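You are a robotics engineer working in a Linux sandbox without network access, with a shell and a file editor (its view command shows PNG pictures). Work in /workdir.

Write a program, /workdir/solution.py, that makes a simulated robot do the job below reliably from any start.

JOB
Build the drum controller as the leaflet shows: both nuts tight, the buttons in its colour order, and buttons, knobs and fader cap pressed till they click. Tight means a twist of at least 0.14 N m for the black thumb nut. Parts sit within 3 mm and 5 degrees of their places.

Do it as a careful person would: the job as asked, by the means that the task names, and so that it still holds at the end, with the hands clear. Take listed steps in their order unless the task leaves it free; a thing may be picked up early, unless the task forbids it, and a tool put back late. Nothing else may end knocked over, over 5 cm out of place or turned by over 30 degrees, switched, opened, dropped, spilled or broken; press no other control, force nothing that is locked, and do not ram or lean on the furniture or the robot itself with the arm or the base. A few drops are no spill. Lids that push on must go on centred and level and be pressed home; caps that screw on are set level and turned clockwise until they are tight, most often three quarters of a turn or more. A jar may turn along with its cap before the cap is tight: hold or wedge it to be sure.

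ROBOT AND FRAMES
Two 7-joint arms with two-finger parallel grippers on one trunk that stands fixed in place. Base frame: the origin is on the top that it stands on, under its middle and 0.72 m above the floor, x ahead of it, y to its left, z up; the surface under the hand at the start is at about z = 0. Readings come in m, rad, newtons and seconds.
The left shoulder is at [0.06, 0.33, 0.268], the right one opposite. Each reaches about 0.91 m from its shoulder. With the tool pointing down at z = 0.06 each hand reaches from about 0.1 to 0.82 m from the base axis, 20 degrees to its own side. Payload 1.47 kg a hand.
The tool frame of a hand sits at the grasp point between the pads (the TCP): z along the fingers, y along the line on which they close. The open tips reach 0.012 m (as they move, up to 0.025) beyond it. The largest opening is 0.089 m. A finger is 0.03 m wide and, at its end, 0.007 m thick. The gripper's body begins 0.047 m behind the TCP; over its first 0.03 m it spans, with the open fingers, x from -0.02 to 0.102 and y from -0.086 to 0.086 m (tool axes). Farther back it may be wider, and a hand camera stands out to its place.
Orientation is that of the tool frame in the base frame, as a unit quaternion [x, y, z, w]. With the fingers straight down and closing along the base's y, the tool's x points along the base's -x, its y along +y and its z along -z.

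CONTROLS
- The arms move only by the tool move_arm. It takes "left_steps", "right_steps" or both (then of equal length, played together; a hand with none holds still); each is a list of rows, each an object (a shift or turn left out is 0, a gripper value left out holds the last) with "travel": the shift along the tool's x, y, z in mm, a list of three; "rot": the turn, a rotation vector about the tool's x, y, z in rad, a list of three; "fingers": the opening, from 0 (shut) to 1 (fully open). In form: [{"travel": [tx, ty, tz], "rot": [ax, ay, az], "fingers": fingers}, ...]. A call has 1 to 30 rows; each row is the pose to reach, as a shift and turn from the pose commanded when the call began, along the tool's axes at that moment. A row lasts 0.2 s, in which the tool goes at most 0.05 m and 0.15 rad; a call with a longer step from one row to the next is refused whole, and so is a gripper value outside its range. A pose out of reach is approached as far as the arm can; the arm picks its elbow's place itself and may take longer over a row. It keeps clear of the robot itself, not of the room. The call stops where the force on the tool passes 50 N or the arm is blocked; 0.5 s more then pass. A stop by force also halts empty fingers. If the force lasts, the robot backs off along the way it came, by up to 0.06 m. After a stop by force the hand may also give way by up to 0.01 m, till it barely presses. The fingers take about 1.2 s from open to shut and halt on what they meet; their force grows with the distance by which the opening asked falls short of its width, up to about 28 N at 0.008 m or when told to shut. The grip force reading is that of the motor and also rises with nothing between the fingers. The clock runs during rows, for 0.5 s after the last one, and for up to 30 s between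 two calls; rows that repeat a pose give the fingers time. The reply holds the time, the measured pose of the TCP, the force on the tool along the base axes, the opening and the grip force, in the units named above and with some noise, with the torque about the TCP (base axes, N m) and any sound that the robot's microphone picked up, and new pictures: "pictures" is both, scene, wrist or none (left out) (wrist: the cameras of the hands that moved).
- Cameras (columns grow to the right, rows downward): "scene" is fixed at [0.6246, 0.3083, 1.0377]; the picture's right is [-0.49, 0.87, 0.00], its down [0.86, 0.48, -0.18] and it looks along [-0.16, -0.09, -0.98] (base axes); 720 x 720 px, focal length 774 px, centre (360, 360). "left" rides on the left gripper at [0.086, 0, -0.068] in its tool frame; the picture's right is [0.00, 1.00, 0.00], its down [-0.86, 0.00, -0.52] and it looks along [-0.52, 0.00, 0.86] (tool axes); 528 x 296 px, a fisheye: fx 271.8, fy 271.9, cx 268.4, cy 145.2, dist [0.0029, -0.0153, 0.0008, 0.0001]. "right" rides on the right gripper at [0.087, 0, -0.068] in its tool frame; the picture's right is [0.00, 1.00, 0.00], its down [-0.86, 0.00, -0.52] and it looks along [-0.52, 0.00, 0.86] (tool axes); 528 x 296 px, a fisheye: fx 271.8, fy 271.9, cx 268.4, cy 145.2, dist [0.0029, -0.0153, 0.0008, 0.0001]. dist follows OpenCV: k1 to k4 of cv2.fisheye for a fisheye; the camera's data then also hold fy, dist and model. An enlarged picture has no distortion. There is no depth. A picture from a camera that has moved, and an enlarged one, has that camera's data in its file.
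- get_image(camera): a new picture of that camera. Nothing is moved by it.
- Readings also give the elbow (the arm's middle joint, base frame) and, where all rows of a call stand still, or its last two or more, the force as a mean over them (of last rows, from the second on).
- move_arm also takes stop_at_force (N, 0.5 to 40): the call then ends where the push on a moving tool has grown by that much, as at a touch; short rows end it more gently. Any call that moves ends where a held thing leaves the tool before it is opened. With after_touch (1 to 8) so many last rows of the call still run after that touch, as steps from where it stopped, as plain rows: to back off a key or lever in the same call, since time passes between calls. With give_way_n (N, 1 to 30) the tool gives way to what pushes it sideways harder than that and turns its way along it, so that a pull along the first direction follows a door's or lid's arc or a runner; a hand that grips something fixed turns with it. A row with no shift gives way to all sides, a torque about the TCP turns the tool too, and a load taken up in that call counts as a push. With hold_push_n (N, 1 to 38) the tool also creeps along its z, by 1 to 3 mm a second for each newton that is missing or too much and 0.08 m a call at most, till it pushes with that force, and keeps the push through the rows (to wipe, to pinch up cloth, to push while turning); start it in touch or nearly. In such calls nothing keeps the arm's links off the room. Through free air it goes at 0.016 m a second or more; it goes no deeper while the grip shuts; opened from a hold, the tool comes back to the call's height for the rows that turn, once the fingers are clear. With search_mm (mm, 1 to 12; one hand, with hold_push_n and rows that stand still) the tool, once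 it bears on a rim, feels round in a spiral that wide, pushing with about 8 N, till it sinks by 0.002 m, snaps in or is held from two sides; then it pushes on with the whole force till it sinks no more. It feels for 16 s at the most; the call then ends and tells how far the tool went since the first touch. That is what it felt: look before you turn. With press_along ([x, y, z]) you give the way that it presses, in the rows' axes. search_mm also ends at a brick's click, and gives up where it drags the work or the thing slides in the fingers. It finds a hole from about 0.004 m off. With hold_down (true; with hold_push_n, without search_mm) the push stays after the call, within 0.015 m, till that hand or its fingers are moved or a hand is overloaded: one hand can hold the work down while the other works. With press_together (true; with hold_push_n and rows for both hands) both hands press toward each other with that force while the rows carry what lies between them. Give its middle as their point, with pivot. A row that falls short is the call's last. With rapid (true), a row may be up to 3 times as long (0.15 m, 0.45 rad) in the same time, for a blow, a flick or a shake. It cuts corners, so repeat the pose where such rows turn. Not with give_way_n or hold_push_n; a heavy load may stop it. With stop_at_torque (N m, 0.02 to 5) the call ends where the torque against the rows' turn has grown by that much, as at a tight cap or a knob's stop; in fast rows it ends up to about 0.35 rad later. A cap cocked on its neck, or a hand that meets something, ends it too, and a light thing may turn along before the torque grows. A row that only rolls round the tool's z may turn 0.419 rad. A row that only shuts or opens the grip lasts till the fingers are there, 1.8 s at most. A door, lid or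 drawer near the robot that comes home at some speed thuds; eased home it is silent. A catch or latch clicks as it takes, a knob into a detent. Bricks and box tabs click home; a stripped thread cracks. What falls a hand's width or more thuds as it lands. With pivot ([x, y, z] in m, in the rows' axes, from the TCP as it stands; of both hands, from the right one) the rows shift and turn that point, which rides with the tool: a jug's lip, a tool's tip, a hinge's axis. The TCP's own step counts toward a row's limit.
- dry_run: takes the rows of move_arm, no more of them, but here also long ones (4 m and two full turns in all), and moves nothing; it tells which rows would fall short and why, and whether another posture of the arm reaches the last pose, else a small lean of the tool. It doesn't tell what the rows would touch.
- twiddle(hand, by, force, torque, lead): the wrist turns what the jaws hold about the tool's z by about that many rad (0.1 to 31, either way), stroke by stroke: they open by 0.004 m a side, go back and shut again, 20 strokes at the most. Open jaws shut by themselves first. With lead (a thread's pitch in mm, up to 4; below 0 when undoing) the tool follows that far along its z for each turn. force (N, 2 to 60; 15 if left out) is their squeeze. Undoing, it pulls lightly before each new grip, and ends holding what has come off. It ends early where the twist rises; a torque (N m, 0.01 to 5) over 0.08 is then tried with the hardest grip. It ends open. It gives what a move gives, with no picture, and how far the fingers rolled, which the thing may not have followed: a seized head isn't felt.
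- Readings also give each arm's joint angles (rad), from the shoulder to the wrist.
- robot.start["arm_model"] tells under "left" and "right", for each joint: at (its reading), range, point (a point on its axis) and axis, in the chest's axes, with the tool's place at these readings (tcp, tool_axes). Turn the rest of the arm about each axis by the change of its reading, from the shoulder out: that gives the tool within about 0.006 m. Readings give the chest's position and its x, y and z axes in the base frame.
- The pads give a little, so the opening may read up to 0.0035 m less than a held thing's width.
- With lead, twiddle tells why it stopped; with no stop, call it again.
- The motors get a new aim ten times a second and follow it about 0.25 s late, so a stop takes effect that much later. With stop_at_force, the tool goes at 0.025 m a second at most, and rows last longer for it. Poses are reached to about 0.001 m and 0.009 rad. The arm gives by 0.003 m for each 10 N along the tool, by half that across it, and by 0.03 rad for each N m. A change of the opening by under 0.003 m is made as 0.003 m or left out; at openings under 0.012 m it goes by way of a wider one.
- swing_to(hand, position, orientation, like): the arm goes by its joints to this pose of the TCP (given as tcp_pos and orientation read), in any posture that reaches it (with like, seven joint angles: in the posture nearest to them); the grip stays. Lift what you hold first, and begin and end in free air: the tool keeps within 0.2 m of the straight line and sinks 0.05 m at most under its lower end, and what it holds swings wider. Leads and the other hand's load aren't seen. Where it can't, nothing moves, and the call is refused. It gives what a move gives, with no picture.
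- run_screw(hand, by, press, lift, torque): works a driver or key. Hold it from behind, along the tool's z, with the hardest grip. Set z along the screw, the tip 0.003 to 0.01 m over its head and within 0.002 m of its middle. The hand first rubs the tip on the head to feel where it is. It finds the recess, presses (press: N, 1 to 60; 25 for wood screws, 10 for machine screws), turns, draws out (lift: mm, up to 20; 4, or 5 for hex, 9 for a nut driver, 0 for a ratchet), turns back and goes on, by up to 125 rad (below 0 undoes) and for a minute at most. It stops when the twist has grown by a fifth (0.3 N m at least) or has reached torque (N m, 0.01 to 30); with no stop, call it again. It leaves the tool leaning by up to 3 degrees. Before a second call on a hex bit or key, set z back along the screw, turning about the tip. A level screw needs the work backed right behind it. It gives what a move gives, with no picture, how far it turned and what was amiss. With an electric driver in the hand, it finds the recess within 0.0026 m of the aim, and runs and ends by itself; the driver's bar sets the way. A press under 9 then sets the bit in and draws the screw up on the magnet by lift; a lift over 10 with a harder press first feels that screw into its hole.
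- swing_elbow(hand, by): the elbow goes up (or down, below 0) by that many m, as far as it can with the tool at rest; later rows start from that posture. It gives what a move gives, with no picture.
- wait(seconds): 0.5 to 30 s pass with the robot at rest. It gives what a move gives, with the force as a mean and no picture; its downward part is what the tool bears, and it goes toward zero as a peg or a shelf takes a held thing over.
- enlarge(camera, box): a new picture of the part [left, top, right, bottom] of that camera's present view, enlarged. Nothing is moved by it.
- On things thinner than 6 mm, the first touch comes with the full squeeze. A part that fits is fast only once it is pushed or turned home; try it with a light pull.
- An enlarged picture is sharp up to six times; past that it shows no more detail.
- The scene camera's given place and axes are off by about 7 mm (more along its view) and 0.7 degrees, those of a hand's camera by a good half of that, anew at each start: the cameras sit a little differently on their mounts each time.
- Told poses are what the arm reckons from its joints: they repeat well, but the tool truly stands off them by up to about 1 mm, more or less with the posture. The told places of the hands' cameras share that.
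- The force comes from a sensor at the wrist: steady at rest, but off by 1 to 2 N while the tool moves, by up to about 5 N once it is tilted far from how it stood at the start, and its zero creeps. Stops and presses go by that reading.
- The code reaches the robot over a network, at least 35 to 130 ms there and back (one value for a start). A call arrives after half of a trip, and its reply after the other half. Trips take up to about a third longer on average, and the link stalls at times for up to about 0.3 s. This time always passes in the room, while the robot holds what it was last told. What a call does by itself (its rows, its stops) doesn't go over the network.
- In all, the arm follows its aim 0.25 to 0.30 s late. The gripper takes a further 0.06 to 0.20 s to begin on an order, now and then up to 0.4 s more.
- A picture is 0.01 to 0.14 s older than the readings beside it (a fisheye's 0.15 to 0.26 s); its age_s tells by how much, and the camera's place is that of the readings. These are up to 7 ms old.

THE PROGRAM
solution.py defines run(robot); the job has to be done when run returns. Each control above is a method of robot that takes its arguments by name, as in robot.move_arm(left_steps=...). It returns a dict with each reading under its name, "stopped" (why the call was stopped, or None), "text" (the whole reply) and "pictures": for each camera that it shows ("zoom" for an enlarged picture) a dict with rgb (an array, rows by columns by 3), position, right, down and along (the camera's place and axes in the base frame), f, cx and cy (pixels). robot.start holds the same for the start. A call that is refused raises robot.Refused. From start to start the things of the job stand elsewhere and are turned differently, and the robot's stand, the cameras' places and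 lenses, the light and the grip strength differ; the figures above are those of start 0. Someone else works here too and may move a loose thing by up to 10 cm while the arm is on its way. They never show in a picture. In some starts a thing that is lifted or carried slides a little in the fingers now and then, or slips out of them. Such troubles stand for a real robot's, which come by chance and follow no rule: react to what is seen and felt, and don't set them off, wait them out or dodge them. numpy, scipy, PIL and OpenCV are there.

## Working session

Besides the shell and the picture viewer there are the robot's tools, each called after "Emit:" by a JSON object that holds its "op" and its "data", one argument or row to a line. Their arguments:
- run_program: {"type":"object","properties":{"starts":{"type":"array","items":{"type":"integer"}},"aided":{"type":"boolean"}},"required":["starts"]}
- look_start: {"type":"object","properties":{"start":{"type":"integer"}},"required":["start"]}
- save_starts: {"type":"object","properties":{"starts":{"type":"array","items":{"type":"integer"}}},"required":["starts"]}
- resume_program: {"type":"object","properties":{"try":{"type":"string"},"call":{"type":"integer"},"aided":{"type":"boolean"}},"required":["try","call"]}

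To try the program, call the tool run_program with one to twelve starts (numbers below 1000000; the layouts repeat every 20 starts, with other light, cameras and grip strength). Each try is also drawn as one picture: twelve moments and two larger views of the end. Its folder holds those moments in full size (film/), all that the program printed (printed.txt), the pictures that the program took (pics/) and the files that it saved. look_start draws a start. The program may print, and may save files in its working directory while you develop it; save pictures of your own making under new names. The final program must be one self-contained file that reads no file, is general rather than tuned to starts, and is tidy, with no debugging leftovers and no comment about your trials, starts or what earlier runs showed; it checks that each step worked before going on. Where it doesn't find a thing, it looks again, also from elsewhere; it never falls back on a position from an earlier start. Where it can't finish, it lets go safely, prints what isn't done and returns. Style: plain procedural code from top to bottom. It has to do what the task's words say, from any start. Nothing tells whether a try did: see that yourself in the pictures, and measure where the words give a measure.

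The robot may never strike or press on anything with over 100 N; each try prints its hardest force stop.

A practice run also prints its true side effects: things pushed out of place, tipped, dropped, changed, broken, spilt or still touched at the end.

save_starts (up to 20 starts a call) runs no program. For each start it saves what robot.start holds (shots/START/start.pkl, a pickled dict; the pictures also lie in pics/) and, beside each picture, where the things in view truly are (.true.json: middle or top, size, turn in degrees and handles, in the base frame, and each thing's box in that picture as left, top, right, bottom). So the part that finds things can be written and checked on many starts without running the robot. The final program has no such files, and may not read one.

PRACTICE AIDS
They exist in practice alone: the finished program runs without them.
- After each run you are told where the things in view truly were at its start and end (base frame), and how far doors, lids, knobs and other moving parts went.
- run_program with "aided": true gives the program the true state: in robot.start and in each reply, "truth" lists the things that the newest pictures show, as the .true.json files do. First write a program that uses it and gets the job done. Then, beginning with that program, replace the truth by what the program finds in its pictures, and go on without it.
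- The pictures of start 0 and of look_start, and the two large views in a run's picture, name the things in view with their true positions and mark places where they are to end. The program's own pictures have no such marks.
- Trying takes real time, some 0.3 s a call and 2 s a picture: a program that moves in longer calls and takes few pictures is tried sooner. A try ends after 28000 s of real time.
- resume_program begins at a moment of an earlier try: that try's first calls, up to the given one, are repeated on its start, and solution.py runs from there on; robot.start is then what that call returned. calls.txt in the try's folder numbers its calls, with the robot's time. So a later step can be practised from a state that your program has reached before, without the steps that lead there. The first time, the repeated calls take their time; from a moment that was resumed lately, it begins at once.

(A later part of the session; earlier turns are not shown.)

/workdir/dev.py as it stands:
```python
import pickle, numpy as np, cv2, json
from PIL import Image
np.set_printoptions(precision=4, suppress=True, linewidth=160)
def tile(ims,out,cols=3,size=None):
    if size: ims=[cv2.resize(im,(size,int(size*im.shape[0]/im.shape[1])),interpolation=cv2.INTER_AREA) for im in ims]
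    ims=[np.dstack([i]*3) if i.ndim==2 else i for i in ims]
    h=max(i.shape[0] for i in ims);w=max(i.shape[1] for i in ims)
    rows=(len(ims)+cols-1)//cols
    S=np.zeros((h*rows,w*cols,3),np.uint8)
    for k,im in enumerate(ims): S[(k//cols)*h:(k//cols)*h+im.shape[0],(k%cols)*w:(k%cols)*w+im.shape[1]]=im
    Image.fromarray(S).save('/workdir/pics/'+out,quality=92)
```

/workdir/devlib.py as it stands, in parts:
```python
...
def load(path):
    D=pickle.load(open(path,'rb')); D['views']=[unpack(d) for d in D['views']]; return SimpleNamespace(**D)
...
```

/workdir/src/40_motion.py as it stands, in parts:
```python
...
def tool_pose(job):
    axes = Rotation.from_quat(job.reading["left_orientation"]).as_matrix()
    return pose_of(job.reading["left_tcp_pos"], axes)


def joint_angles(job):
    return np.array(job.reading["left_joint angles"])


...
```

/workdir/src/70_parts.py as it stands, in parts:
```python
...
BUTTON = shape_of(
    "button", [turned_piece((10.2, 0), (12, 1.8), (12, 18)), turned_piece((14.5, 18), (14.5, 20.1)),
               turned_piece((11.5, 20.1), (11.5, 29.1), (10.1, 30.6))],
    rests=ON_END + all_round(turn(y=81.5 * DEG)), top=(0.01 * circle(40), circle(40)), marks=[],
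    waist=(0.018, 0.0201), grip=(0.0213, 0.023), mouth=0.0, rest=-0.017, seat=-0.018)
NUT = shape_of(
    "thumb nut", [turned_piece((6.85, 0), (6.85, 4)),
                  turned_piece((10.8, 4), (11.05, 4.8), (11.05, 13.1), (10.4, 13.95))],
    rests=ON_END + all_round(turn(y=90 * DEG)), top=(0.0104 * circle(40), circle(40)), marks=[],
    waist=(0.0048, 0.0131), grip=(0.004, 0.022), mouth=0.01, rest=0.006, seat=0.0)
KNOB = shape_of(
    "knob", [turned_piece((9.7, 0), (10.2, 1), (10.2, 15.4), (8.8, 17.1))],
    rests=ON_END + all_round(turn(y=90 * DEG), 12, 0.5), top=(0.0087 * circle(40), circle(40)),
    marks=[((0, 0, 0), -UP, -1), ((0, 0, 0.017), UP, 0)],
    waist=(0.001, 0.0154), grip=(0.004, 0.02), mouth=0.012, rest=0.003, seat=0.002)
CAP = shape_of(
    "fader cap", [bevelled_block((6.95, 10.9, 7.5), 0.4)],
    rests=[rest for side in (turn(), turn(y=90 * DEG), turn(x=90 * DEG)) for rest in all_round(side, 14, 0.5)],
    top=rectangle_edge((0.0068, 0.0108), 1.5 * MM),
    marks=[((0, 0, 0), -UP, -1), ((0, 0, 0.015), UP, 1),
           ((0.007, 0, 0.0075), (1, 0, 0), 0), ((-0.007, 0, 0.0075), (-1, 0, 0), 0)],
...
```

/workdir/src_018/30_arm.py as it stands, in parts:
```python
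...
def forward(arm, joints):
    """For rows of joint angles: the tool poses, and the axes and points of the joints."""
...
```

```bash
cd /workdir && cat src/85_steps.py src/90_run.py exp/hooks.py exp/quick.py
```

```text
# ---------------------------------------------------------------- the face plate

def look_at_held_plate(job):
    """Measures how the plate hangs in the hand. Gives its pose and the view of it."""
    rest(job)
    check_grip(job)
    tool = tool_pose(job)
    plate = tool @ inverse(job.plate_grip)
    view = hand_view(job, placed(tool, (0.02, 0, 0.03)) + 0.3 * (plate - tool)[:3, 3], 0.07)
    plate, share = fit_loose_plate(view, plate)
    if share < 0.5:
        raise Trouble("the face plate was not seen well in the hand")
    job.plate_grip = inverse(plate) @ tool
    return plate, without_solids(view, plate_solids(plate))


def take_plate(job):
    """Lifts the plate by a handle, near its balance line."""
    grips = np.array([shift(x, -0.003, 0.005) @ hand_down(yaw) @ shift(z=-fingertip(HANDLE_WIDTH))
                      for x in (HANDLE_X, -HANDLE_X) for yaw in (np.pi / 2, -np.pi / 2)])
    joints, costs = rate_tools(job, job.plate @ shift(z=0.04) @ grips, 0.03, None)
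    costs += rate_tools(job, job.case @ shift(z=0.04) @ grips, 0.03, None)[1] + [0, 1, 0, 1]
    if not np.isfinite(costs.min()):
        raise Trouble("no handle of the face plate is in reach")
    grip = grips[costs.argmin()]
    set_fingers(job, 0.03)
    travel(job, job.plate @ shift(z=0.04) @ grip, joints[costs.argmin()])
    rest(job)
    view = hand_view(job, placed(job.plate, grip[:3, 3] * [0.7, 0, 0]), 0.08)
    plate, share = fit_loose_plate(view, job.plate)
    if share < 0.5 or length((plate @ grip - job.plate @ grip)[:3, 3]) > 8 * MM:
        raise Trouble("the face plate is no longer where it was")
    job.plate = plate
    if glide(job, plate @ grip, 5 * MM, touch=6):
        raise Trouble("the fingers met something beside the handle")
    shut_on(job, HANDLE_WIDTH)
    job.plate, job.plate_grip = None, grip
    glide(job, level_pose(*plate[:2, 3], CASE_TOP + 0.042, yaw_of(plate)) @ grip, 8 * MM)
    look_at_held_plate(job)


def carry_plate(job, over):
    """Carries the plate, level, to a height that clears the pins, over a pose."""
    corners = at_height(rectangle_edge(PLATE_HALF, 0.01)[0], -PLATE_THICK)
    goal = level_pose(*over[:2, 3], CASE_TOP + 0.042, yaw_of(over)) @ job.plate_grip
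    travel(job, goal, load=placed(inverse(job.plate_grip), corners))


def put_plate_back(job):
    rails = job.board @ shift(*PLATE_ON_RAILS)
    glide(job, shift(z=0.025) @ job.aim, 5 * MM)
    carry_plate(job, rails)
    glide(job, rails @ job.plate_grip, 3 * MM, touch=5)
    let_go(job, 0.05)


def stud_holes_off(plate, pose):
    """How far the stud holes are from where they would be with the plate at a pose."""
    return placed(plate, at_height(STUDS, 0)) - placed(pose, at_height(STUDS, 0))


def lower_plate(job):
    """Lines the held plate up over the pins and lowers it. Tells whether it went over them."""
    hover = job.case @ shift(z=0.022)
    for _ in range(8):
        plate, view = look_at_held_plate(job)
        if plate[2, 3] > CASE_TOP + 0.03 and not case_shows(job, view):
            raise Trouble("the case is no longer where it was")
        if length(stud_holes_off(plate, hover) * [1, 1, 0.5]).max() < 0.5 * MM:
            break
        glide(job, hover @ inverse(plate) @ job.aim, 4 * MM, touch=6)
    glide(job, shift(z=-0.021) @ job.aim, 2 * MM, touch=6)
    plate, _ = look_at_held_plate(job)
    if length(stud_holes_off(plate, job.case @ shift(z=PLATE_THICK))).max() < 5 * MM:
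        return True
    glide(job, shift(z=0.015) @ job.aim, 4 * MM)
    return False


def plate_is_seated(job):
    return length(stud_holes_off(job.plate, job.case @ shift(z=PLATE_THICK)) * [1, 1, 0.7]).max() < 3 * MM


def lay_plate(job):
    """Lays the face plate on the case, over its studs, shafts and lever."""
    if not plate_is_seated(job):
        take_plate(job)
        carry_plate(job, job.case)
        if not any(lower_plate(job) for _ in range(3)):
            raise Trouble("the face plate did not go over the studs")
        job.plate = job.case @ shift(z=PLATE_THICK)
        let_go(job, 0.05)
        locate_plate(job, job.case)
    if not plate_is_seated(job):
        raise Trouble("the face plate does not lie flat on the case")
    job.laid = True
    move_work(job, level_pose(*job.plate[:2, 3], PLATE_TOP, yaw_of(job.plate)))


# ---------------------------------------------------------------- fitting the small parts

def height_over_plate(job):
    return held_pose(job)[2, 3] - PLATE_TOP


def line_up(job, spot):
    """Brings the held part just over its spot on the plate."""
    shape = job.held.shape
    turns = np.array(all_round(np.eye(4), 2 if shape is CAP else 36))
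    tools = job.plate @ shift(*spot, shape.seat + 2 * MM) @ turns @ inverse(job.in_tool)
    joints, costs = rate_tools(job, tools, opening(job) + SPARE_OPENING, None)
    costs += finger_cost(job, tools, opening(job), None)
    costs += 10 * length((carried(tools, np.array([[0.01, 0, 0]]))[:, 0] - job.plate[:3, 3])[:, :2])
    if not np.isfinite(costs.min()):
        raise Trouble(f"the place of the {shape.name} is out of reach")
    over = shift(*spot, shape.mouth + 3 * MM) @ turns[costs.argmin()]
    carry(job, shift(z=0.02) @ job.plate @ over @ inverse(job.in_tool), joints[costs.argmin()])
    if look_in_hand(job) > 1.5 * MM:
        raise Trouble(f"the {shape.name} slid in the fingers")
    if not refit_work(job, hand_view(job, placed(tool_pose(job), (0.01, 0, 0.06)), 0.08), job.plate):
        raise Trouble("the case is no longer where it was")
    if glide(job, job.plate @ over @ inverse(job.in_tool), 4 * MM, touch=4):
        raise Trouble(f"the {shape.name} met something over its place")
    rest(job, 0.5)


def push(job, force, rolls=(0,) * 6, **manner):
    """Pushes along the tool with a force while the tool rolls through these angles."""
    command(job, "move_arm", left_steps=[{"rot": [0, 0, roll]} for roll in rolls], hold_push_n=force, **manner)
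    job.aim = tool_pose(job)


def set_in(job, spot):
    """Lowers the held part into its hole or onto its pin. Where it bears on the rim, it is
    twisted to and fro, and failing that it feels for its way."""
    shape = job.held.shape
    line_up(job, spot)
    glide(job, shift(z=shape.seat - height_over_plate(job)) @ job.aim, 1.5 * MM, touch=3)
    check_grip(job)
    twist = (0.04 if shape is CAP else 0.22) * np.sin(np.r_[0, angles(14), 0])
    for force, manner in ((6, {"rolls": twist.tolist(), "give_way_n": 1}), (10, {"search_mm": 4})):
        if height_over_plate(job) > shape.rest + 2.2 * MM:
            push(job, force, **manner)
            check_grip(job)
            push(job, 1)
    if height_over_plate(job) > shape.rest + 2.2 * MM:
        raise Trouble(f"the {shape.name} did not go in")


def screw_tight(job):
    """Turns the held nut until it takes well over the twist that counts as tight."""
    job.held = None
    for _ in range(5):
        stopped = command(job, "twiddle", hand="left", by=31, torque=NUT_TORQUE, lead=1.0)["stopped"]
        job.aim = tool_pose(job)
        if stopped:
            break
    if "rose to the torque" not in str(stopped):
        raise Trouble("the thumb nut did not get tight")


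def press_home(job, part):
    """Sets the shut fingers on a part's top, presses until it clicks unless it is a nut, and
    feels whether it then sits at its seat."""
    top = placed(part.pose, UP * part.shape.height) + UP * (PLATE_TOP - job.plate[2, 3])
    seated = shift(*top) @ hand_down(yaw_of(job.aim)) @ shift(z=-fingertip(0))
    set_fingers(job, 0)
    glide(job, shift(z=5 * MM) @ seated, 5 * MM, touch=4)
    push(job, 6, give_way_n=3)
    if part.shape is not NUT and job.aim[2, 3] < seated[2, 3] + 4 * MM:
        for force in (20, 30, 38, 38):
            if "snap" not in job.sounds:
                push(job, force, give_way_n=3)
        if "snap" not in job.sounds:
            glide(job, shift(z=-2 * MM) @ job.aim, 0.4 * MM)
    push(job, 1, give_way_n=1)
    height = job.aim[2, 3] - seated[2, 3]
    glide(job, shift(z=0.035) @ seated, 8 * MM)
    if abs(height) > 2.5 * MM:
        raise Trouble(f"the {part.shape.name} is not down at its seat")
    if part.shape is not NUT and "snap" not in job.sounds:
        raise Trouble(f"the {part.shape.name} did not click")


def fit_small_part(job, place):
    """Fetches a part, sets it in unless it is already fast at its place, and fastens it."""
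    fetch(job, place)
    part = job.held
    if not is_fast(job):
        lift(job)
        job.sounds = ""
        set_in(job, place.spot)
    elif distance_to_spot(job, part, place.spot) > 4 * MM:
        raise Trouble(f"the {part.shape.name} is stuck")
    if part.shape is NUT:
        screw_tight(job)
    let_go(job, 0.025)
    part.pose = job.plate @ shift(*place.spot, part.shape.seat)
    press_home(job, part)
    part.exact = True
    job.fitted.append(part)


# ---------------------------------------------------------------- the job

BUTTON_COLOURS = ("blue", "green", "green", "white", "red", "red", "yellow", "white")
PLACES = [SimpleNamespace(shape=shape, colour=colour, spot=spot)
          for shape, colours, spots in ((NUT, ["black"] * 2, STUDS), (BUTTON, BUTTON_COLOURS, BUTTON_HOLES),
                                        (KNOB, ["orange"] * 2, SHAFTS), (CAP, ["black"], [LEVER]))
          for colour, spot in zip(colours, spots)]


def new_job(robot):
    job = SimpleNamespace(robot=robot, reading=robot.start, sounds="", arm=read_arm(robot.start, "left"),
                          correction=np.eye(4), board=None, leaflet=None, case=None, plate=None, laid=False,
                          parts=[], fitted=[], held=None, plate_grip=None)
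    job.aim = tool_pose(job)
    job.mount = inverse(job.aim) @ camera_pose(robot.start["pictures"]["left"])
    return job


def free_hand(job):
    """Sets down what the hand still holds, opens it and draws it up."""
    rest(job)
    job.aim = tool_pose(job)
    holding, job.grip_width = opening(job) > 4 * MM, opening(job)
    if holding and job.plate_grip is not None:
        put_plate_back(job)
    elif holding and job.held is not None and not is_fast(job):
        glide(job, lifted(job.aim, 0.035), 5 * MM)
        look_at_work(job)
        put_aside(job)
    else:
        let_go(job)


def recover(job):
    """After a mishap: frees the hand and looks anew where the case and the plate are."""
    free_hand(job)
    if job.laid:
        look_at_work(job)
    elif job.parts:
        locate_plate(job, tool_pose(job) if job.plate is None else job.plate)
        with suppress(Trouble):
            locate_case(job)
        take_stock(job, [view for view, _ in survey(job, STATIONS)])


def check_result(job):
    """Looks whether every part shows at its place."""
    set_fingers(job, FULL_OPENING)
    view = look_at_work(job)
    for place in PLACES:
        if seen_at(job, view, place.colour, place) is None:
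            raise Trouble(f"a {place.colour} {place.shape.name} does not show at its place")


def persist(job, step, *details):
    """Does a step, and after a mishap does it anew, a few times at most."""
    for attempt in range(8):
        try:
            if attempt > 0:
                recover(job)
            step(job, *details)
            return True
        except Trouble as trouble:
            print(f"Mishap: {trouble}.")
    return False


def give_up(job):
    """Lets go safely and lifts the hand clear of the work."""
    with suppress(Trouble):
        free_hand(job)
    with suppress(Trouble):
        if job.held is not None or job.plate_grip is not None:
            glide(job, shift(z=0.03 - job.aim[2, 3]) @ job.aim, touch=4)
            let_go(job)
        glide(job, shift(z=max(0.2 - job.aim[2, 3], 0)) @ job.aim)


def run(robot):
    job = new_job(robot)
    steps = [("find the things", look_around), ("lay the face plate on the case", lay_plate)]
    steps += [(f"fit a {place.colour} {place.shape.name}", fit_small_part, place) for place in PLACES]
    steps += [("check the finished controller", check_result)]
    while steps and persist(job, *steps[0][1:]):
        steps.pop(0)
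    if steps:
        give_up(job)
        print("Not done: " + "; ".join(step[0] for step in steps) + ".")
    else:
        print("The drum controller is built.")


# ---- dev hooks
import re, pickle, time, sys, traceback
np.set_printoptions(precision=2,suppress=True,linewidth=200)
LOG=open('log.txt','w'); DATA=[]; DEV=SimpleNamespace(truth=[],calls=0,job=None,t0=time.time(),depth=0)
def log(*a):
    print('%4d %6.1f'%(DEV.calls,DEV.job.reading['time_s'] if DEV.job else 0),' '*DEV.depth,*a,file=LOG); LOG.flush()
def pack(v,tag,**k):
    return dict(told=v.told,pose=v.pose,focal=v.focal,centre=v.centre,jpg=cv2.imencode('.jpg',v.rgb.astype(np.uint8),[1,97,cv2.IMWRITE_JPEG_SAMPLING_FACTOR,cv2.IMWRITE_JPEG_SAMPLING_FACTOR_444])[1],hid=cv2.imencode('.png',v.hidden.astype(np.uint8))[1],tag=tag,**k)
def plain(p): return None if p is None else dict(vars(p),shape=p.shape.name)
def state(job):
    S={k:v for k,v in vars(job).items() if k not in('robot','reading','parts','fitted','held','views')}
    S.update(parts=[plain(p) for p in job.parts],fitted=[plain(p) for p in job.fitted],held=plain(job.held)); return S
class Spy:
    def __init__(s,r): s.r=r; s.start=r.start; s.Refused=r.Refused
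    def __getattr__(s,n):
        def f(**k):
            DEV.calls+=1
            try: R=getattr(s.r,n)(**k)
            except s.r.Refused as e: log('REFUSED',n,e); raise
            if R.get('truth') and R.get('pictures'): DEV.truth=R['truth']
            if R.get('stopped') or R.get('heard') or 'hold_push_n' in k or n=='twiddle':
                log('*',n,{a:b for a,b in k.items() if a in('hold_push_n','search_mm','stop_at_force')},'tcp',np.array(R['left_tcp_pos'])*1e3,'F',R.get('left_wrist_force'),'w',R.get('left_width'),R.get('fingers rolled',''),R.get('heard',''),re.sub('the force on the tool changed by as much as was asked.*','touch',str(R.get('stopped') or ''))[:200])
                if n=='twiddle': log('  text:',{a:b for a,b in R.items() if a not in s.start})
            return R
        return f
def near_truth(p):
    L=[t for t in DEV.truth if t.get('size',[1])[0]<0.05 and length(np.array(t['centre'])-p)<0.04]
    if not L: return ''
    t=min(L,key=lambda t:length(np.array(t['centre'])-p)); return '[%s e%s t%d]'%(t['name'],(p-t['centre'])*1e3,t['tilt'])
def desc(p): return '%s %s %s t%d s%.2f %s'%(p.colour,p.shape.name,(middle_of(p)*1e3).round(),tilt_of(p.pose)/DEG,p.score,near_truth(middle_of(p)))
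def six(e): return '%s %s'%(e[:3,3]*1e3,rotation_vector(e[:3,:3])/DEG)
def wrap(name,before=None,after=None):
    if name not in globals(): return
    f=globals()[name]
    def g(*a,**k):
        m=before(*a,**k) if before else None
        if isinstance(m,str): log(name,m)
        DEV.depth+=1
        try: r=f(*a,**k)
        except Trouble as e:
            if not hasattr(e,'told'): e.told=1; log('!! TROUBLE in',name,':',e)
            raise
        finally: DEV.depth-=1
        if after:
            t=after(r,m,*a,**k)
            if t is not None: log(name,'->',t)
        return r
    globals()[name]=g
_hand_view=hand_view
def hand_view(job,point,radius):
    v=_hand_view(job,point,radius)
    DATA.append(pack(v,sys._getframe(1).f_code.co_name,call=DEV.calls,tool=tool_pose(job),width=opening(job),truth=DEV.truth,point=np.array(point),state=pickle.dumps(state(job)))); return v
_new_job=new_job
def new_job(robot):
    DEV.job=_new_job(robot); return DEV.job
wrap('fit_plate',None,lambda r,m,v,p,l,*a,**k:'%.2f %s'%(r[1],six(inverse(p)@r[0])) if l is NEAR_LEVEL else None)
def true_plate(p): return ' '.join('[e%s t%d]'%((placed(p,(0,0,0.0122))-t['centre'])*1e3,t['tilt']) for t in DEV.truth if t['name']=='face plate')
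wrap('fit_loose_plate',None,lambda r,m,v,p,*a,**k:'%.2f %s %s w%.1f f%.0f'%(r[1],six(inverse(p)@r[0]),true_plate(r[0]),opening(DEV.job)*1e3,DEV.job.reading['left_finger_force']))
wrap('is_fast',None,lambda r,m,j:r or None)
wrap('seen_at',None,lambda r,m,j,*a:r and len(j.fitted)<13 and desc(r) or None)
wrap('inspect',lambda j,p:[p.score],lambda r,m,j,p:'(%.2f) '%m[0]+desc(p))
wrap('take_stock',lambda *a:'',lambda r,m,j,*a:'%d parts'%len(j.parts))
wrap('take_hold',lambda j,p,g:desc(p)+' lean %.0f w%.0f cost %.1f drop %.1f right %.0f'%(180-tilt_of(g.tool)/DEG,g.width*1e3,g.cost,getattr(g,'drop',0)*1e3,length(rotation_vector(getattr(g,'righting',np.eye(4))[:3,:3]))/DEG),lambda r,m,j,*a:'w %.1f'%(opening(j)*1e3))
wrap('look_in_hand',lambda j,*a:[j.in_tool@shift(*j.held.shape.middle)],lambda r,m,j,*a:'%.1f w%.1f f%.0f %s %s %s'%(r*1e3,opening(j)*1e3,j.reading['left_finger_force'],((j.in_tool@shift(*j.held.shape.middle))-m[0])[:3,3]*1e3,rotation_vector(j.in_tool[:3,:3]@m[0][:3,:3].T)/DEG,near_truth(placed(held_pose(j),j.held.shape.middle))))
wrap('settle_on',None,lambda r,m,j,g:'%s left %s'%(g[:3,3]*1e3,(tool_pose(j)-g)[:3,3]*1e3))
wrap('set_in',lambda *a:'',lambda r,m,j,s,*a:'foot off %s'%((placed(inverse(j.plate),held_pose(j)[:3,3])-[*s,0])*1e3))
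wrap('fit_small_part',lambda j,p,*a:'======== %s %s %s real %.0f'%(p.colour,p.shape.name,p.spot*1e3,time.time()-DEV.t0))
for n in 'search_parts put_plate_back lower_plate check_result give_up spot_on_plate recover put_aside look_around lay_plate take_plate set_down stand_in_reach screw_tight press_home calibrate_camera look_at_work locate_plate'.split(): wrap(n,lambda *a,**k:'')
_match=match_outline
def match_outline(*a):
    r=_match(*a); who=sys._getframe(1).f_code.co_name
    if who not in('identify','seen_at','resting_poses','<listcomp>','<lambda>','<genexpr>'): log('score in',who,'%.2f'%r.max())
    return r
_run=run
def run(robot):
    try: _run(Spy(robot))
    except Exception: log(traceback.format_exc()); print(traceback.format_exc()[-600:])
    finally:
        log('END real %.0f'%(time.time()-DEV.t0)); pickle.dump(dict(views=DATA,truth=robot.start.get('truth')),open('data.pkl','wb'))

def quick_start(job,plate=True):
    T=job.robot.start['truth']
    park_right_arm(job); locate_board(job); locate_case(job)
    pl=[t for t in T if t['name']=='face plate'][0]
    job.board=level_pose(*pl['centre'][:2],0.009,pl['yaw']*DEG)@shift(0.217,-0.025)
    job.board_rgb=board_colour([hand_view(job,job.case[:3,3],0.2)],job.board)
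    job.plate=level_pose(*pl['centre'][:2],0.026,pl['yaw']*DEG)
    L=[t for t in T if t['name']=='leaflet'][0]; job.leaflet=leaflet_solid(level_pose(*L['centre'][:2],0,L['yaw']*DEG)@shift(y=-0.1),-0.24,0.24)
    for t in T:
        if t.get('size',[1])[0]>0.05: continue
        col=t['name'].split()[0].replace('fader','black'); sh=[x for x in SHAPES[col] if x.name in t['name']][0]
        job.parts.append(SimpleNamespace(colour=col,shape=sh,pose=level_pose(*t['centre'][:2],round(t['foot_top_z'][0]/0.009)*0.009,t['yaw']*DEG),score=1,moved=False,exact=t['tilt']<3))
```

```bash
cd /workdir && for s in 52 56 57 55 58; do echo "=== $s"; grep -n -B6 -A8 "REFUSED" runs/019_start$s/log.txt | cut -c1-220 | head -32; done
```

```text
=== 52
69- 234  508.6  fit_small_part ======== black thumb nut [99. 48.] real 860
70- 234  508.6   take_hold black thumb nut [203. 319.  16.] t0 s0.58 [black thumb nut e[ 0.04  0.34 -0.03] t0] lean 0 w22 cost 2.4 drop 0.0 right 0
71- 240  517.5    score in take_hold 0.87
72- 242  521.3   take_hold -> w 21.6
73- 243  521.3   look_in_hand -> 0.4 w21.6 f28 [0.12 0.31 0.02] [ 0.01 -0.51 -0.  ] [black thumb nut e[ 0.08  0.73 -0.05] t0]
74- 244  523.0   set_in 
75: 246  525.2    REFUSED swing_to it found no way there; nothing moved
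76- 246  525.2    !! TROUBLE in set_in : the robot refused a call (it found no way there; nothing moved)
77- 246  525.2  recover 
78- 248  529.0   look_at_work 
79: 249  529.0    REFUSED swing_to it found no way there; nothing moved
80: 250  529.0    REFUSED swing_to it found no way there; nothing moved
81: 251  529.0    REFUSED swing_to it found no way there; nothing moved
82: 252  529.0    REFUSED swing_to it found no way there; nothing moved
83: 253  529.0    REFUSED swing_to it found no way there; nothing moved
84: 254  529.0    REFUSED swing_to it found no way there; nothing moved
85: 255  529.0    REFUSED swing_to it found no way there; nothing moved
86: 256  529.0    REFUSED swing_to it found no way there; nothing moved
87: 257  529.0    REFUSED swing_to it found no way there; nothing moved
88: 258  529.0    REFUSED swing_to it found no way there; nothing moved
89: 259  529.0    REFUSED swing_to it found no way there; nothing moved
90: 260  529.0    REFUSED swing_to it found no way there; nothing moved
91: 261  529.0    REFUSED swing_to it found no way there; nothing moved
92: 262  529.0    REFUSED swing_to it found no way there; nothing moved
93: 263  529.0    REFUSED swing_to it found no way there; nothing moved
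94: 264  529.0    REFUSED swing_to it found no way there; nothing moved
95: 265  529.0    REFUSED swing_to it found no way there; nothing moved
96: 266  529.0    REFUSED swing_to it found no way there; nothing moved
97: 267  529.0    REFUSED swing_to it found no way there; nothing moved
98: 268  529.0    REFUSED swing_to it found no way there; nothing moved
99: 269  529.0    REFUSED swing_to it found no way there; nothing moved
100: 270  529.0    REFUSED swing_to it found no way there; nothing moved
=== 56
74- 277  569.5     inspect -> (0.72) black thumb nut [250. 135.  20.] t90 s0.73 [black thumb nut e[-0.07  0.87 -0.11] t90]
75- 277  569.5   stand_in_reach 
76- 277  569.5    take_hold black thumb nut [250. 135.  20.] t90 s0.73 [black thumb nut e[-0.07  0.87 -0.11] t90] lean 15 w22 cost 6.2 drop 1.8 right 70
77- 282  579.3     score in take_hold 0.85
78- 284  583.0    take_hold -> w 21.1
79- 285  584.6    set_down 
80: 286  584.6     REFUSED swing_to it found no way there; nothing moved
81- 286  584.6     !! TROUBLE in set_down : the robot refused a call (it found no way there; nothing moved)
82- 286  584.6  recover 
83- 288  588.4   look_at_work 
84: 289  588.4    REFUSED swing_to it found no way there; nothing moved
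85: 290  588.4    REFUSED swing_to it found no way there; nothing moved
86: 292  590.8    REFUSED swing_to it found no way there; nothing moved
87: 293  590.8    REFUSED swing_to it found no way there; nothing moved
88: 294  590.8    REFUSED swing_to it found no way there; nothing moved
89: 295  590.8    REFUSED swing_to it found no way there; nothing moved
90: 296  590.8    REFUSED swing_to it found no way there; nothing moved
91: 297  590.8    REFUSED swing_to it found no way there; nothing moved
92: 298  590.8    REFUSED swing_to it found no way there; nothing moved
93: 299  590.8    REFUSED swing_to it found no way there; nothing moved
94: 300  590.8    REFUSED swing_to it found no way there; nothing moved
95: 301  590.8    REFUSED swing_to it found no way there; nothing moved
96: 302  590.8    REFUSED swing_to it found no way there; nothing moved
97: 303  590.8    REFUSED swing_to it found no way there; nothing moved
98: 304  590.8    REFUSED swing_to it found no way there; nothing moved
99: 305  590.8    REFUSED swing_to it found no way there; nothing moved
100: 306  590.8    REFUSED swing_to it found no way there; nothing moved
101: 307  590.8    REFUSED swing_to it found no way there; nothing moved
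102: 308  590.8    REFUSED swing_to it found no way there; nothing moved
103: 309  590.8    REFUSED swing_to it found no way there; nothing moved
104: 310  590.8    REFUSED swing_to it found no way there; nothing moved
105: 311  590.8    REFUSED swing_to it found no way there; nothing moved
=== 57
77- 257  563.3     inspect -> (0.73) black thumb nut [231. 113.  20.] t91 s0.72 [black thumb nut e[ 0.35 -0.48  0.42] t90]
78- 257  563.3   stand_in_reach 
79- 257  563.3    take_hold black thumb nut [231. 113.  20.] t91 s0.72 [black thumb nut e[ 0.35 -0.48  0.42] t90] lean 10 w22 cost 6.8 drop 0.7 right 72
80- 265  579.9     score in take_hold 0.74
81- 267  583.6    take_hold -> w 21.2
82- 268  585.2    set_down 
83: 270  587.0     REFUSED swing_to it found no way there; nothing moved
84- 270  587.0     !! TROUBLE in set_down : the robot refused a call (it found no way there; nothing moved)
85- 270  587.0  recover 
86- 272  590.7   look_at_work 
87: 274  593.0    REFUSED swing_to it found no way there; nothing moved
88: 275  593.0    REFUSED swing_to it found no way there; nothing moved
89: 276  593.0    REFUSED swing_to it found no way there; nothing moved
90: 277  593.0    REFUSED swing_to it found no way there; nothing moved
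91: 278  593.0    REFUSED swing_to it found no way there; nothing moved
92: 279  593.0    REFUSED swing_to it found no way there; nothing moved
93: 280  593.0    REFUSED swing_to it found no way there; nothing moved
94: 281  593.0    REFUSED swing_to it found no way there; nothing moved
95: 282  593.0    REFUSED swing_to it found no way there; nothing moved
96: 283  593.0    REFUSED swing_to it found no way there; nothing moved
97: 284  593.0    REFUSED swing_to it found no way there; nothing moved
98: 285  593.0    REFUSED swing_to it found no way there; nothing moved
99: 286  593.0    REFUSED swing_to it found no way there; nothing moved
100: 287  593.0    REFUSED swing_to it found no way there; nothing moved
101: 288  593.0    REFUSED swing_to it found no way there; nothing moved
102: 289  593.0    REFUSED swing_to it found no way there; nothing moved
103: 290  593.0    REFUSED swing_to it found no way there; nothing moved
104: 291  593.0    REFUSED swing_to it found no way there; nothing moved
105: 292  593.0    REFUSED swing_to it found no way there; nothing moved
106: 293  593.0    REFUSED swing_to it found no way there; nothing moved
107: 294  593.0    REFUSED swing_to it found no way there; nothing moved
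108: 295  593.0    REFUSED swing_to it found no way there; nothing moved
=== 55
36- 175  273.8  fit_small_part ======== black thumb nut [-99.  48.] real 449
37- 175  273.8   stand_in_reach 
38- 175  273.8    take_hold black thumb nut [316. 132.  19.] t176 s0.68 [black thumb nut e[-1.15  0.78  2.62] t0] lean 20 w22 cost 7.3 drop 3.0 right 79
39- 179  296.3     score in take_hold 0.69
40- 181  299.9    take_hold -> w 22.1
41- 182  301.5    set_down 
42: 183  301.5     REFUSED swing_to it found no way there; nothing moved
43- 183  301.5     !! TROUBLE in set_down : the robot refused a call (it found no way there; nothing moved)
44- 183  301.5  recover 
45- 185  305.7   look_at_work 
46- 188  310.9    fit_plate -> 0.99 [-0.25 -0.13 -1.49] [0.   0.   0.02]
47- 188  310.9   put_aside 
48- 188  310.9    set_down 
49- 204  333.8     inspect -> (0.68) black thumb nut [669. 273.  19.] t148 s0.49 [black thumb nut e[-2.84 -0.06  0.19] t42]
50- 204  333.8   look_at_work 
=== 58
99- 286  732.7  fit_small_part ======== blue button [-63.  -2.] real 1249
100- 286  732.7   stand_in_reach 
101- 286  732.7    take_hold blue button [653. 294.  14.] t80 s0.57 [blue drum button e[ 0.5  -0.02 -0.4 ] t82] lean 30 w29 cost 1.3 drop 0.0 right 71
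102- 291  741.3     score in take_hold 0.67
103- 293  745.7    take_hold -> w 28.4
104- 294  747.3    set_down 
105: 296  750.0     REFUSED swing_to it found no way there; nothing moved
106- 296  750.0     !! TROUBLE in set_down : the robot refused a call (it found no way there; nothing moved)
107- 296  750.0  recover 
108- 298  753.5   look_at_work 
109- 301  757.0    fit_plate -> 0.99 [0.05 0.03 0.46] [ 0.    0.   -0.07]
110- 301  757.0   put_aside 
111- 301  757.0    set_down 
112- 314  778.7     inspect -> (0.57) blue button [302. 121.  24.] t0 s0.84 [blue drum button e[ 0.4  -0.42  0.3 ] t0]
113- 314  778.7   look_at_work 
```

```bash
cd /workdir && ls runs/019_start52; grep -c . runs/019_start52/calls.txt; grep -n -i "refus" runs/019_start52/calls.txt | head; grep -c REFUSED runs/01[3-9]_*/log.txt | grep -v ":0"
```

```text
calls.txt
data.pkl
film
film.png
log.txt
pics
printed.txt
solution.py
266
runs/018_start42/log.txt:2
runs/018_start48/log.txt:2
runs/019_start51/log.txt:4
runs/019_start52/log.txt:225
runs/019_start55/log.txt:1
runs/019_start56/log.txt:225
runs/019_start57/log.txt:225
runs/019_start58/log.txt:1
```

```bash
cd /workdir && sed -n 236,252p runs/019_start52/calls.txt | cut -c1-420; echo; sed -n 280,292p runs/019_start56/calls.txt | cut -c1-420; echo; sed -n 262,276p runs/019_start57/calls.txt | cut -c1-420; ls runs/019_start52/pics | tail -3; cat runs/019_start52/pics/$(ls runs/019_start52/pics | grep json | tail -1) | head -c 1200
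```

```text
236 512.1 s swing_to
237 514.1 s swing_to
238 516.0 s swing_to
239 517.5 s wait
240 517.6 s enlarge
241 519.9 s move_arm
242 521.3 s move_arm
243 521.4 s enlarge
244 523.0 s move_arm
245 525.2 s swing_to
246 526.8 s wait
247 529.0 s move_arm
248 536.5 s wait
249 538.5 s move_arm
250 545.9 s wait
251 547.9 s move_arm
252 555.5 s wait

280 577.7 s swing_to
281 579.3 s wait
282 579.4 s enlarge
283 581.6 s move_arm
284 583.0 s move_arm
285 584.6 s move_arm
286 586.4 s wait
287 588.4 s move_arm
288 590.8 s swing_to
289 597.6 s wait
290 599.6 s move_arm
291 607.3 s wait
292 609.5 s move_arm

262 576.7 s swing_to
263 578.3 s swing_to
264 579.9 s wait
265 580.0 s enlarge
266 582.3 s move_arm
267 583.6 s move_arm
268 585.2 s move_arm
269 587.0 s swing_to
270 588.6 s wait
271 590.7 s move_arm
272 593.0 s swing_to
273 601.4 s wait
274 603.6 s move_arm
275 612.1 s wait
276 614.3 s move_arm
277_zoom.png
280_zoom.json
280_zoom.png
{"position": [0.1287, 0.2742, 0.1058], "right": [-0.5095, 0.8604, 0.0043], "down": [0.7362, 0.4334, 0.5198], "along": [0.4454, 0.268, -0.8543], "f": 862.8, "cx": 269.0, "cy": 3.5, "age_s": 0.239}
```

View /workdir/runs/019_start52/film.png

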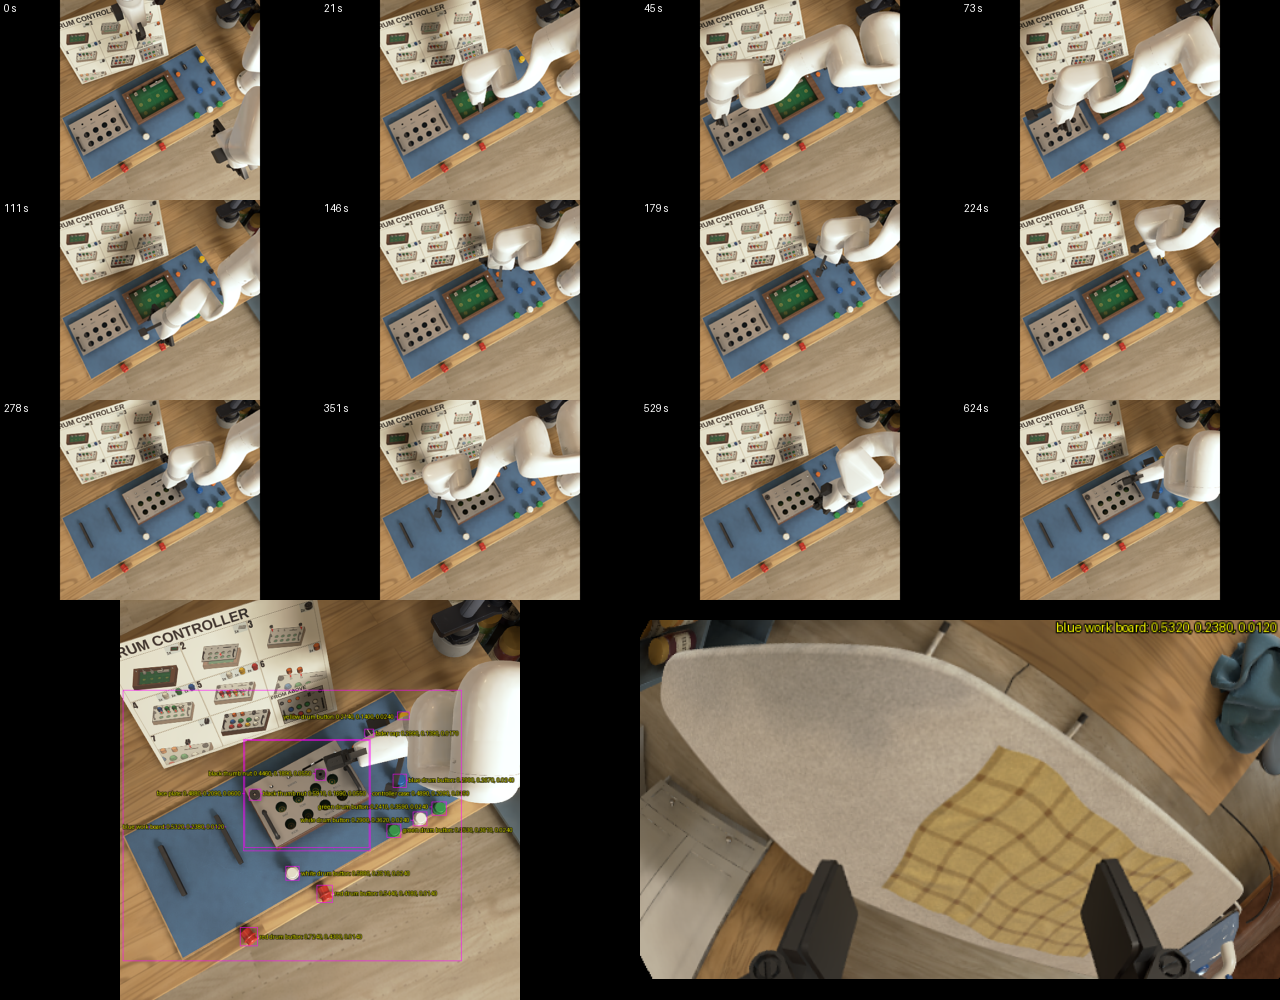

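```bash
cd /workdir && cat devlib.py | head -70; cat build.sh sub.py
```

```text
import glob,time
from dev import *
for f in sorted(glob.glob('/workdir/src/*.py')): exec(compile(open(f).read(),f,'exec'))
def unpack(d):
    v=SimpleNamespace(**d); v.rgb=d['rgb'].astype(np.float32); v.hidden=np.unpackbits(d['hidden'])[:v.rgb.shape[0]*v.rgb.shape[1]].reshape(v.rgb.shape[:2])>0
    return v
def load(path):
    D=pickle.load(open(path,'rb')); D['views']=[unpack(d) for d in D['views']]; return SimpleNamespace(**D)
def ruled(v,pose,half,res,tick=0.005,gain=1.0):
    """picture on plane z=0 of pose with mm grid"""
    g=grid_on(pose,half,res)[::-1]
    im=np.clip(np.nan_to_num(sample(v.rgb,project(v,g)))*gain,0,255).astype(np.uint8).copy()
    h,w=im.shape[:2]; ov=im.copy()
    for k in range(-int(half[0]/tick),int(half[0]/tick)+1):
        u=int(round(w//2+k*tick/res)); cv2.line(ov,(u,0),(u,h),(0,255,255) if k else (255,0,255),1); cv2.putText(im,'%g'%(k*tick*1e3),(u+2,10),0,0.35,(255,255,0))
    for k in range(-int(half[1]/tick),int(half[1]/tick)+1):
        u=int(round(h//2-k*tick/res)); cv2.line(ov,(0,u),(w,u),(0,255,255) if k else (255,0,255),1); cv2.putText(im,'%g'%(k*tick*1e3),(2,u-2),0,0.35,(255,255,0))
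    return cv2.addWeighted(im,0.7,ov,0.3,0)
def facing(v,p):
    """vertical plane through p facing the camera"""
    d=unit((v.pose[:3,3]-p)*[1,1,0]); return pose_of(p,np.stack([np.cross(UP,d),UP,d],1))
COL={'red':(255,0,0),'yellow':(230,200,0),'white':(255,255,255),'blue':(0,80,255),'green':(0,200,0),'orange':(255,130,0),'black':(255,0,255),'board':(20,50,60),'wood':(80,60,30),'floor':(90,90,90)}
def paint(M):
    im=np.zeros(M['red'].shape+(3,),np.uint8)
    for k in M: im[M[k]]=COL[k]
    return im
def true_board(T):
    pl=[t for t in T if t['name']=='face plate'][0]
    return level_pose(*pl['centre'][:2],0.009,pl['yaw']*DEG)@shift(0.218,-0.023)
def fake_job(D=None,s=0):
    start=pickle.load(open(f'/workdir/shots/{s%20}/start.pkl','rb'))
    job=new_job(SimpleNamespace(start=start))
    if D is not None:
        job.board=D.rough; job.case=D.case; job.correction=D.correction
        job.board_rgb=board_colour([v for v in D.views if v.tag=='survey'],job.board)
    return job
def datasets():
    for f in sorted(glob.glob('/workdir/runs/012_*/data.pkl')):
        s=int(f.split('start')[1].split('/')[0]); D=load(f); yield s,D,fake_job(D,s)
def truth_job(s):
    T=json.load(open(glob.glob(f'/workdir/shots/{s}/pics/*scene*.true.json')[0]))['things']
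    job=fake_job(None,s); pl=[t for t in T if t['name']=='face plate'][0]
    job.board=level_pose(*pl['centre'][:2],0.009,pl['yaw']*DEG)@shift(0.217,-0.025)
    c=T[0]; job.case=level_pose(*c['centre'][:2],CASE_TOP,c['yaw']*DEG); job.plate=job.case@shift(z=0.003)
    L=[t for t in T if t['name']=='leaflet'][0]; job.leaflet=leaflet_solid(level_pose(*L['centre'][:2],0,L['yaw']*DEG)@shift(y=-0.1),-0.24,0.24)
    known={}
    for x in pickle.load(open('/workdir/exp/inst.pkl','rb')):
        if x[0]%20==s: known[tuple(x[1]['centre'])]=x[3]
    for t in T:
        if t.get('size',[1])[0]>0.05: continue
        col=t['name'].split()[0].replace('fader','black'); sh=[x for x in SHAPES[col] if x.name in t['name']][0]
        if t['tilt']<3: pose=level_pose(*t['centre'][:2],round(t['foot_top_z'][0]/0.009)*0.009,t['yaw']*DEG)
        else:
            if tuple(t['centre']) in known: R=pose_of(axes=known[tuple(t['centre'])][:3,:3])
            else:
                b=placed(inverse(job.board),t['centre']); out=job.board[:3,0] if b[0]>0.35 else -job.board[:3,1]
                R=max([turn(z=t['yaw']*DEG)@turn(x=k*t['tilt']*DEG) for k in(-1,1)],key=lambda R:R[:3,2]@out)
            pose=shift(*t['centre'])@R@shift(*-sh.middle); pose=shift(z=-placed(pose,sh.corners)[:,2].min())@pose
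        job.parts.append(SimpleNamespace(colour=col,shape=sh,pose=pose,score=1,moved=False,exact=True))
    return job,T
def revive(S,s=0):
    job=fake_job(None,s); by={x.name:x for x in(BUTTON,NUT,KNOB,CAP)}
    mk=lambda d:None if d is None else SimpleNamespace(**dict(d,shape=by[d['shape']]))
    job.laid=S['plate'] is not None and S['plate'][2,3]>0.04; vars(job).update(S); job.parts=[mk(d) for d in S['parts']]; job.fitted=[mk(d) for d in S['fitted']]; job.held=mk(S['held']); return job
def views(run,tags=None,calls=None):
    """views of a hooked run; v.job is the state when taken"""
    f=glob.glob(f'/workdir/runs/{run}/data.pkl')
    for f in sorted(f):
        s=int(f.split('start')[1].split('/')[0].split('_')[0])
        for d in pickle.load(open(f,'rb'))['views']:
#!/bin/bash
cd /workdir; cat src/*.py "$@" > solution.py; python3 -m py_compile solution.py
def sub(f,a,b):
    f=f if f.startswith(('/','exp')) else __import__('glob').glob('/workdir/src/'+f+'*')[0]
    s=open(f).read(); assert s.count(a)==1,(f,a,s.count(a)); open(f,'w').write(s.replace(a,b))
def redef(f,name,new):
    """replace a top-level function by name"""
    import re
    f=f if f.startswith(('/','exp')) else __import__('glob').glob('/workdir/src/'+f+'*')[0]
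    s=open(f).read(); m=re.search(r'^def '+name+r'\(.*?(?=^\S|\Z)',s.replace('\n)','\n '),re.S|re.M); assert m,name
    open(f,'w').write(s[:m.start()]+(new.strip('\n')+'\n\n\n' if new else '')+s[m.end():])
```

```bash
cd /workdir && for s in 018_start42 018_start48 019_start51; do echo "=== $s"; grep -n -B3 -A2 "REFUSED" runs/$s/log.txt | cut -c1-200 | head -32; done
```

```text
=== 018_start42
18- 149  228.1    inspect -> (0.42) black fader cap [242. 401.   8.] t86 s0.12 
19- 155  235.5    inspect -> (0.92) green button [221. 300.  24.] t0 s0.86 [green drum button e[0.51 0.08 0.3 ] t0]
20- 166  250.4    inspect -> (0.59) black thumb nut [149. 245.  11.] t89 s0.71 [black thumb nut e[-0.35 -0.21 -0.1 ] t90]
21: 170  255.1     REFUSED swing_to it found no way there; nothing moved
22: 176  262.6     REFUSED swing_to it found no way there; nothing moved
23- 179  265.6  Traceback (most recent call last):
24-  File "solution.py", line 1887, in run
=== 018_start48
20- 170  255.2    inspect -> (0.92) black thumb nut [277. 315.  16.] t0 s0.79 [black thumb nut e[-0.08 -0.22 -0.03] t0]
21- 179  269.8    inspect -> (0.38) black thumb nut [277. 379.  11.] t80 s0.09 
22- 189  282.7    inspect -> (0.49) black thumb nut [151. 406.  12.] t94 s0.12 
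23: 194  288.2     REFUSED swing_to it found no way there; nothing moved
24: 200  295.8     REFUSED swing_to it found no way there; nothing moved
25- 203  298.8    inspect -> (0.40) black fader cap [115. 418.   9.] t170 s0.16 
26- 203  298.8   take_stock -> 13 parts
=== 019_start51
19- 138  222.8    inspect -> (0.86) orange knob [236. 259.  18.] t0 s0.80 [orange encoder knob e[-0.55  1.4  -0.45] t0]
20- 146  236.7    inspect -> (0.93) yellow button [233. 313.  24.] t0 s0.81 [yellow drum button e[-0.87  1.03  0.3 ] t0]
21- 152  244.4    inspect -> (0.85) orange knob [163. 197.   9.] t0 s0.69 [orange encoder knob e[-0.32  2.06 -0.45] t0]
22: 157  249.9     REFUSED swing_to it found no way there; nothing moved
23- 161  255.5    inspect -> (0.38) black fader cap [ 91. 373.   7.] t152 s0.00 
24- 171  272.8    inspect -> (0.32) black fader cap [586. 199.  20.] t102 s0.07 
--
50- 252  383.8    take_stock 
51- 262  407.9     inspect -> (0.57) black thumb nut [386.  42.  11.] t99 s0.32 [fader cap e[ 1.52  4.2  -0.39] t24]
52- 272  430.4     inspect -> (0.45) black fader cap [841. 184.  15.] t92 s0.18 
53: 278  440.9      REFUSED swing_to it found no way there; nothing moved
54- 282  445.5     inspect -> (0.35) black fader cap [ 87. 376.   7.] t152 s0.00 
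55- 282  445.5     inspect -> (0.35) black thumb nut [892. -85.  11.] t90 s0.00 
--
67- 392  656.6    inspect -> (0.40) black fader cap [ 945. -154.    7.] t90 s0.00 
68- 404  675.0    inspect -> (0.39) black fader cap [699. 116.  15.] t85 s0.30 
69- 404  675.0    inspect -> (0.38) black thumb nut [1126.  176.   11.] t90 s0.00 
70: 412  688.4     REFUSED swing_to it found no way there; nothing moved
71- 415  691.5    inspect -> (0.37) black fader cap [123. 404.   6.] t88 s0.13 
72- 415  691.5    inspect -> (0.36) black thumb nut [ 920. -109.   11.] t90 s0.00 
--
106- 535 1041.9    take_stock 
107- 545 1065.8     inspect -> (0.60) black thumb nut [386.  42.  10.] t97 s0.33 [fader cap e[ 1.59  3.75 -0.68] t24]
108- 555 1088.2     inspect -> (0.45) black fader cap [841. 181.  15.] t93 s0.17 
109: 561 1098.6      REFUSED swing_to it found no way there; nothing moved
110- 565 1103.2     inspect -> (0.36) black fader cap [ 86. 375.   6.] t155 s0.00 
111- 575 1120.5     inspect -> (0.35) black fader cap [708. 214.  14.] t93 s0.26 
```

```bash
cd /workdir && cat > exp/revive.py <<'E'

def revive_job(job,run,call):
    """dev: job state of the last view before that call"""
    import pickle
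    V=[d for d in pickle.load(open(f'/workdir/runs/{run}/data.pkl','rb'))['views'] if d['call']<=call]
    S=pickle.loads(V[-1]['state']); by={x.name:x for x in(BUTTON,NUT,KNOB,CAP)}
    mk=lambda d:None if d is None else SimpleNamespace(**dict(d,shape=by[d['shape']]))
    aim=job.aim
    vars(job).update(S); job.parts=[mk(d) for d in S['parts']]; job.fitted=[mk(d) for d in S['fitted']]; job.held=mk(S['held']); job.aim=aim
E
cat > exp/p1.py <<'E'

def run(robot):
    import pickle
    np.set_printoptions(precision=3,suppress=True,linewidth=200)
    print(list(robot.start))
    job=SimpleNamespace(robot=robot,reading=robot.start,sounds=''); job.aim=tool_pose(job)
    revive_job(job,'019_start52',245)
    j0=joint_angles(job); T0=tool_pose(job)
    print('joints',j0,'\n',T0,'\nelbow',robot.start['left_elbow'],'right',robot.start['right_tcp_pos'],robot.start['right_elbow'])
    print('limits',job.arm.limits.T)
    def sw(j,T=None,like=True):
        T=forward(job.arm,j[None])[0][0] if T is None else T
        try:
            R=robot.swing_to(hand='left',position=T[:3,3].tolist(),orientation=Rotation.from_matrix(T[:3,:3]).as_quat().tolist(),**({'like':j.tolist()} if like else {}))
            job.reading=R; return 'ok '+str(joint_angles(job)-j)+str(R['stopped'])
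        except robot.Refused as e: return 'NO '+str(e)
    print('same',sw(j0,T0))
    for k in range(7):
        for d in (0.2,-0.2):
            j=j0.copy(); j[k]+=d
            r=sw(j); print(k,d,r)
            if r.startswith('ok'): print('   back',sw(j0,T0))
E
./build.sh exp/revive.py exp/p1.py
```

```text
(no output)
```

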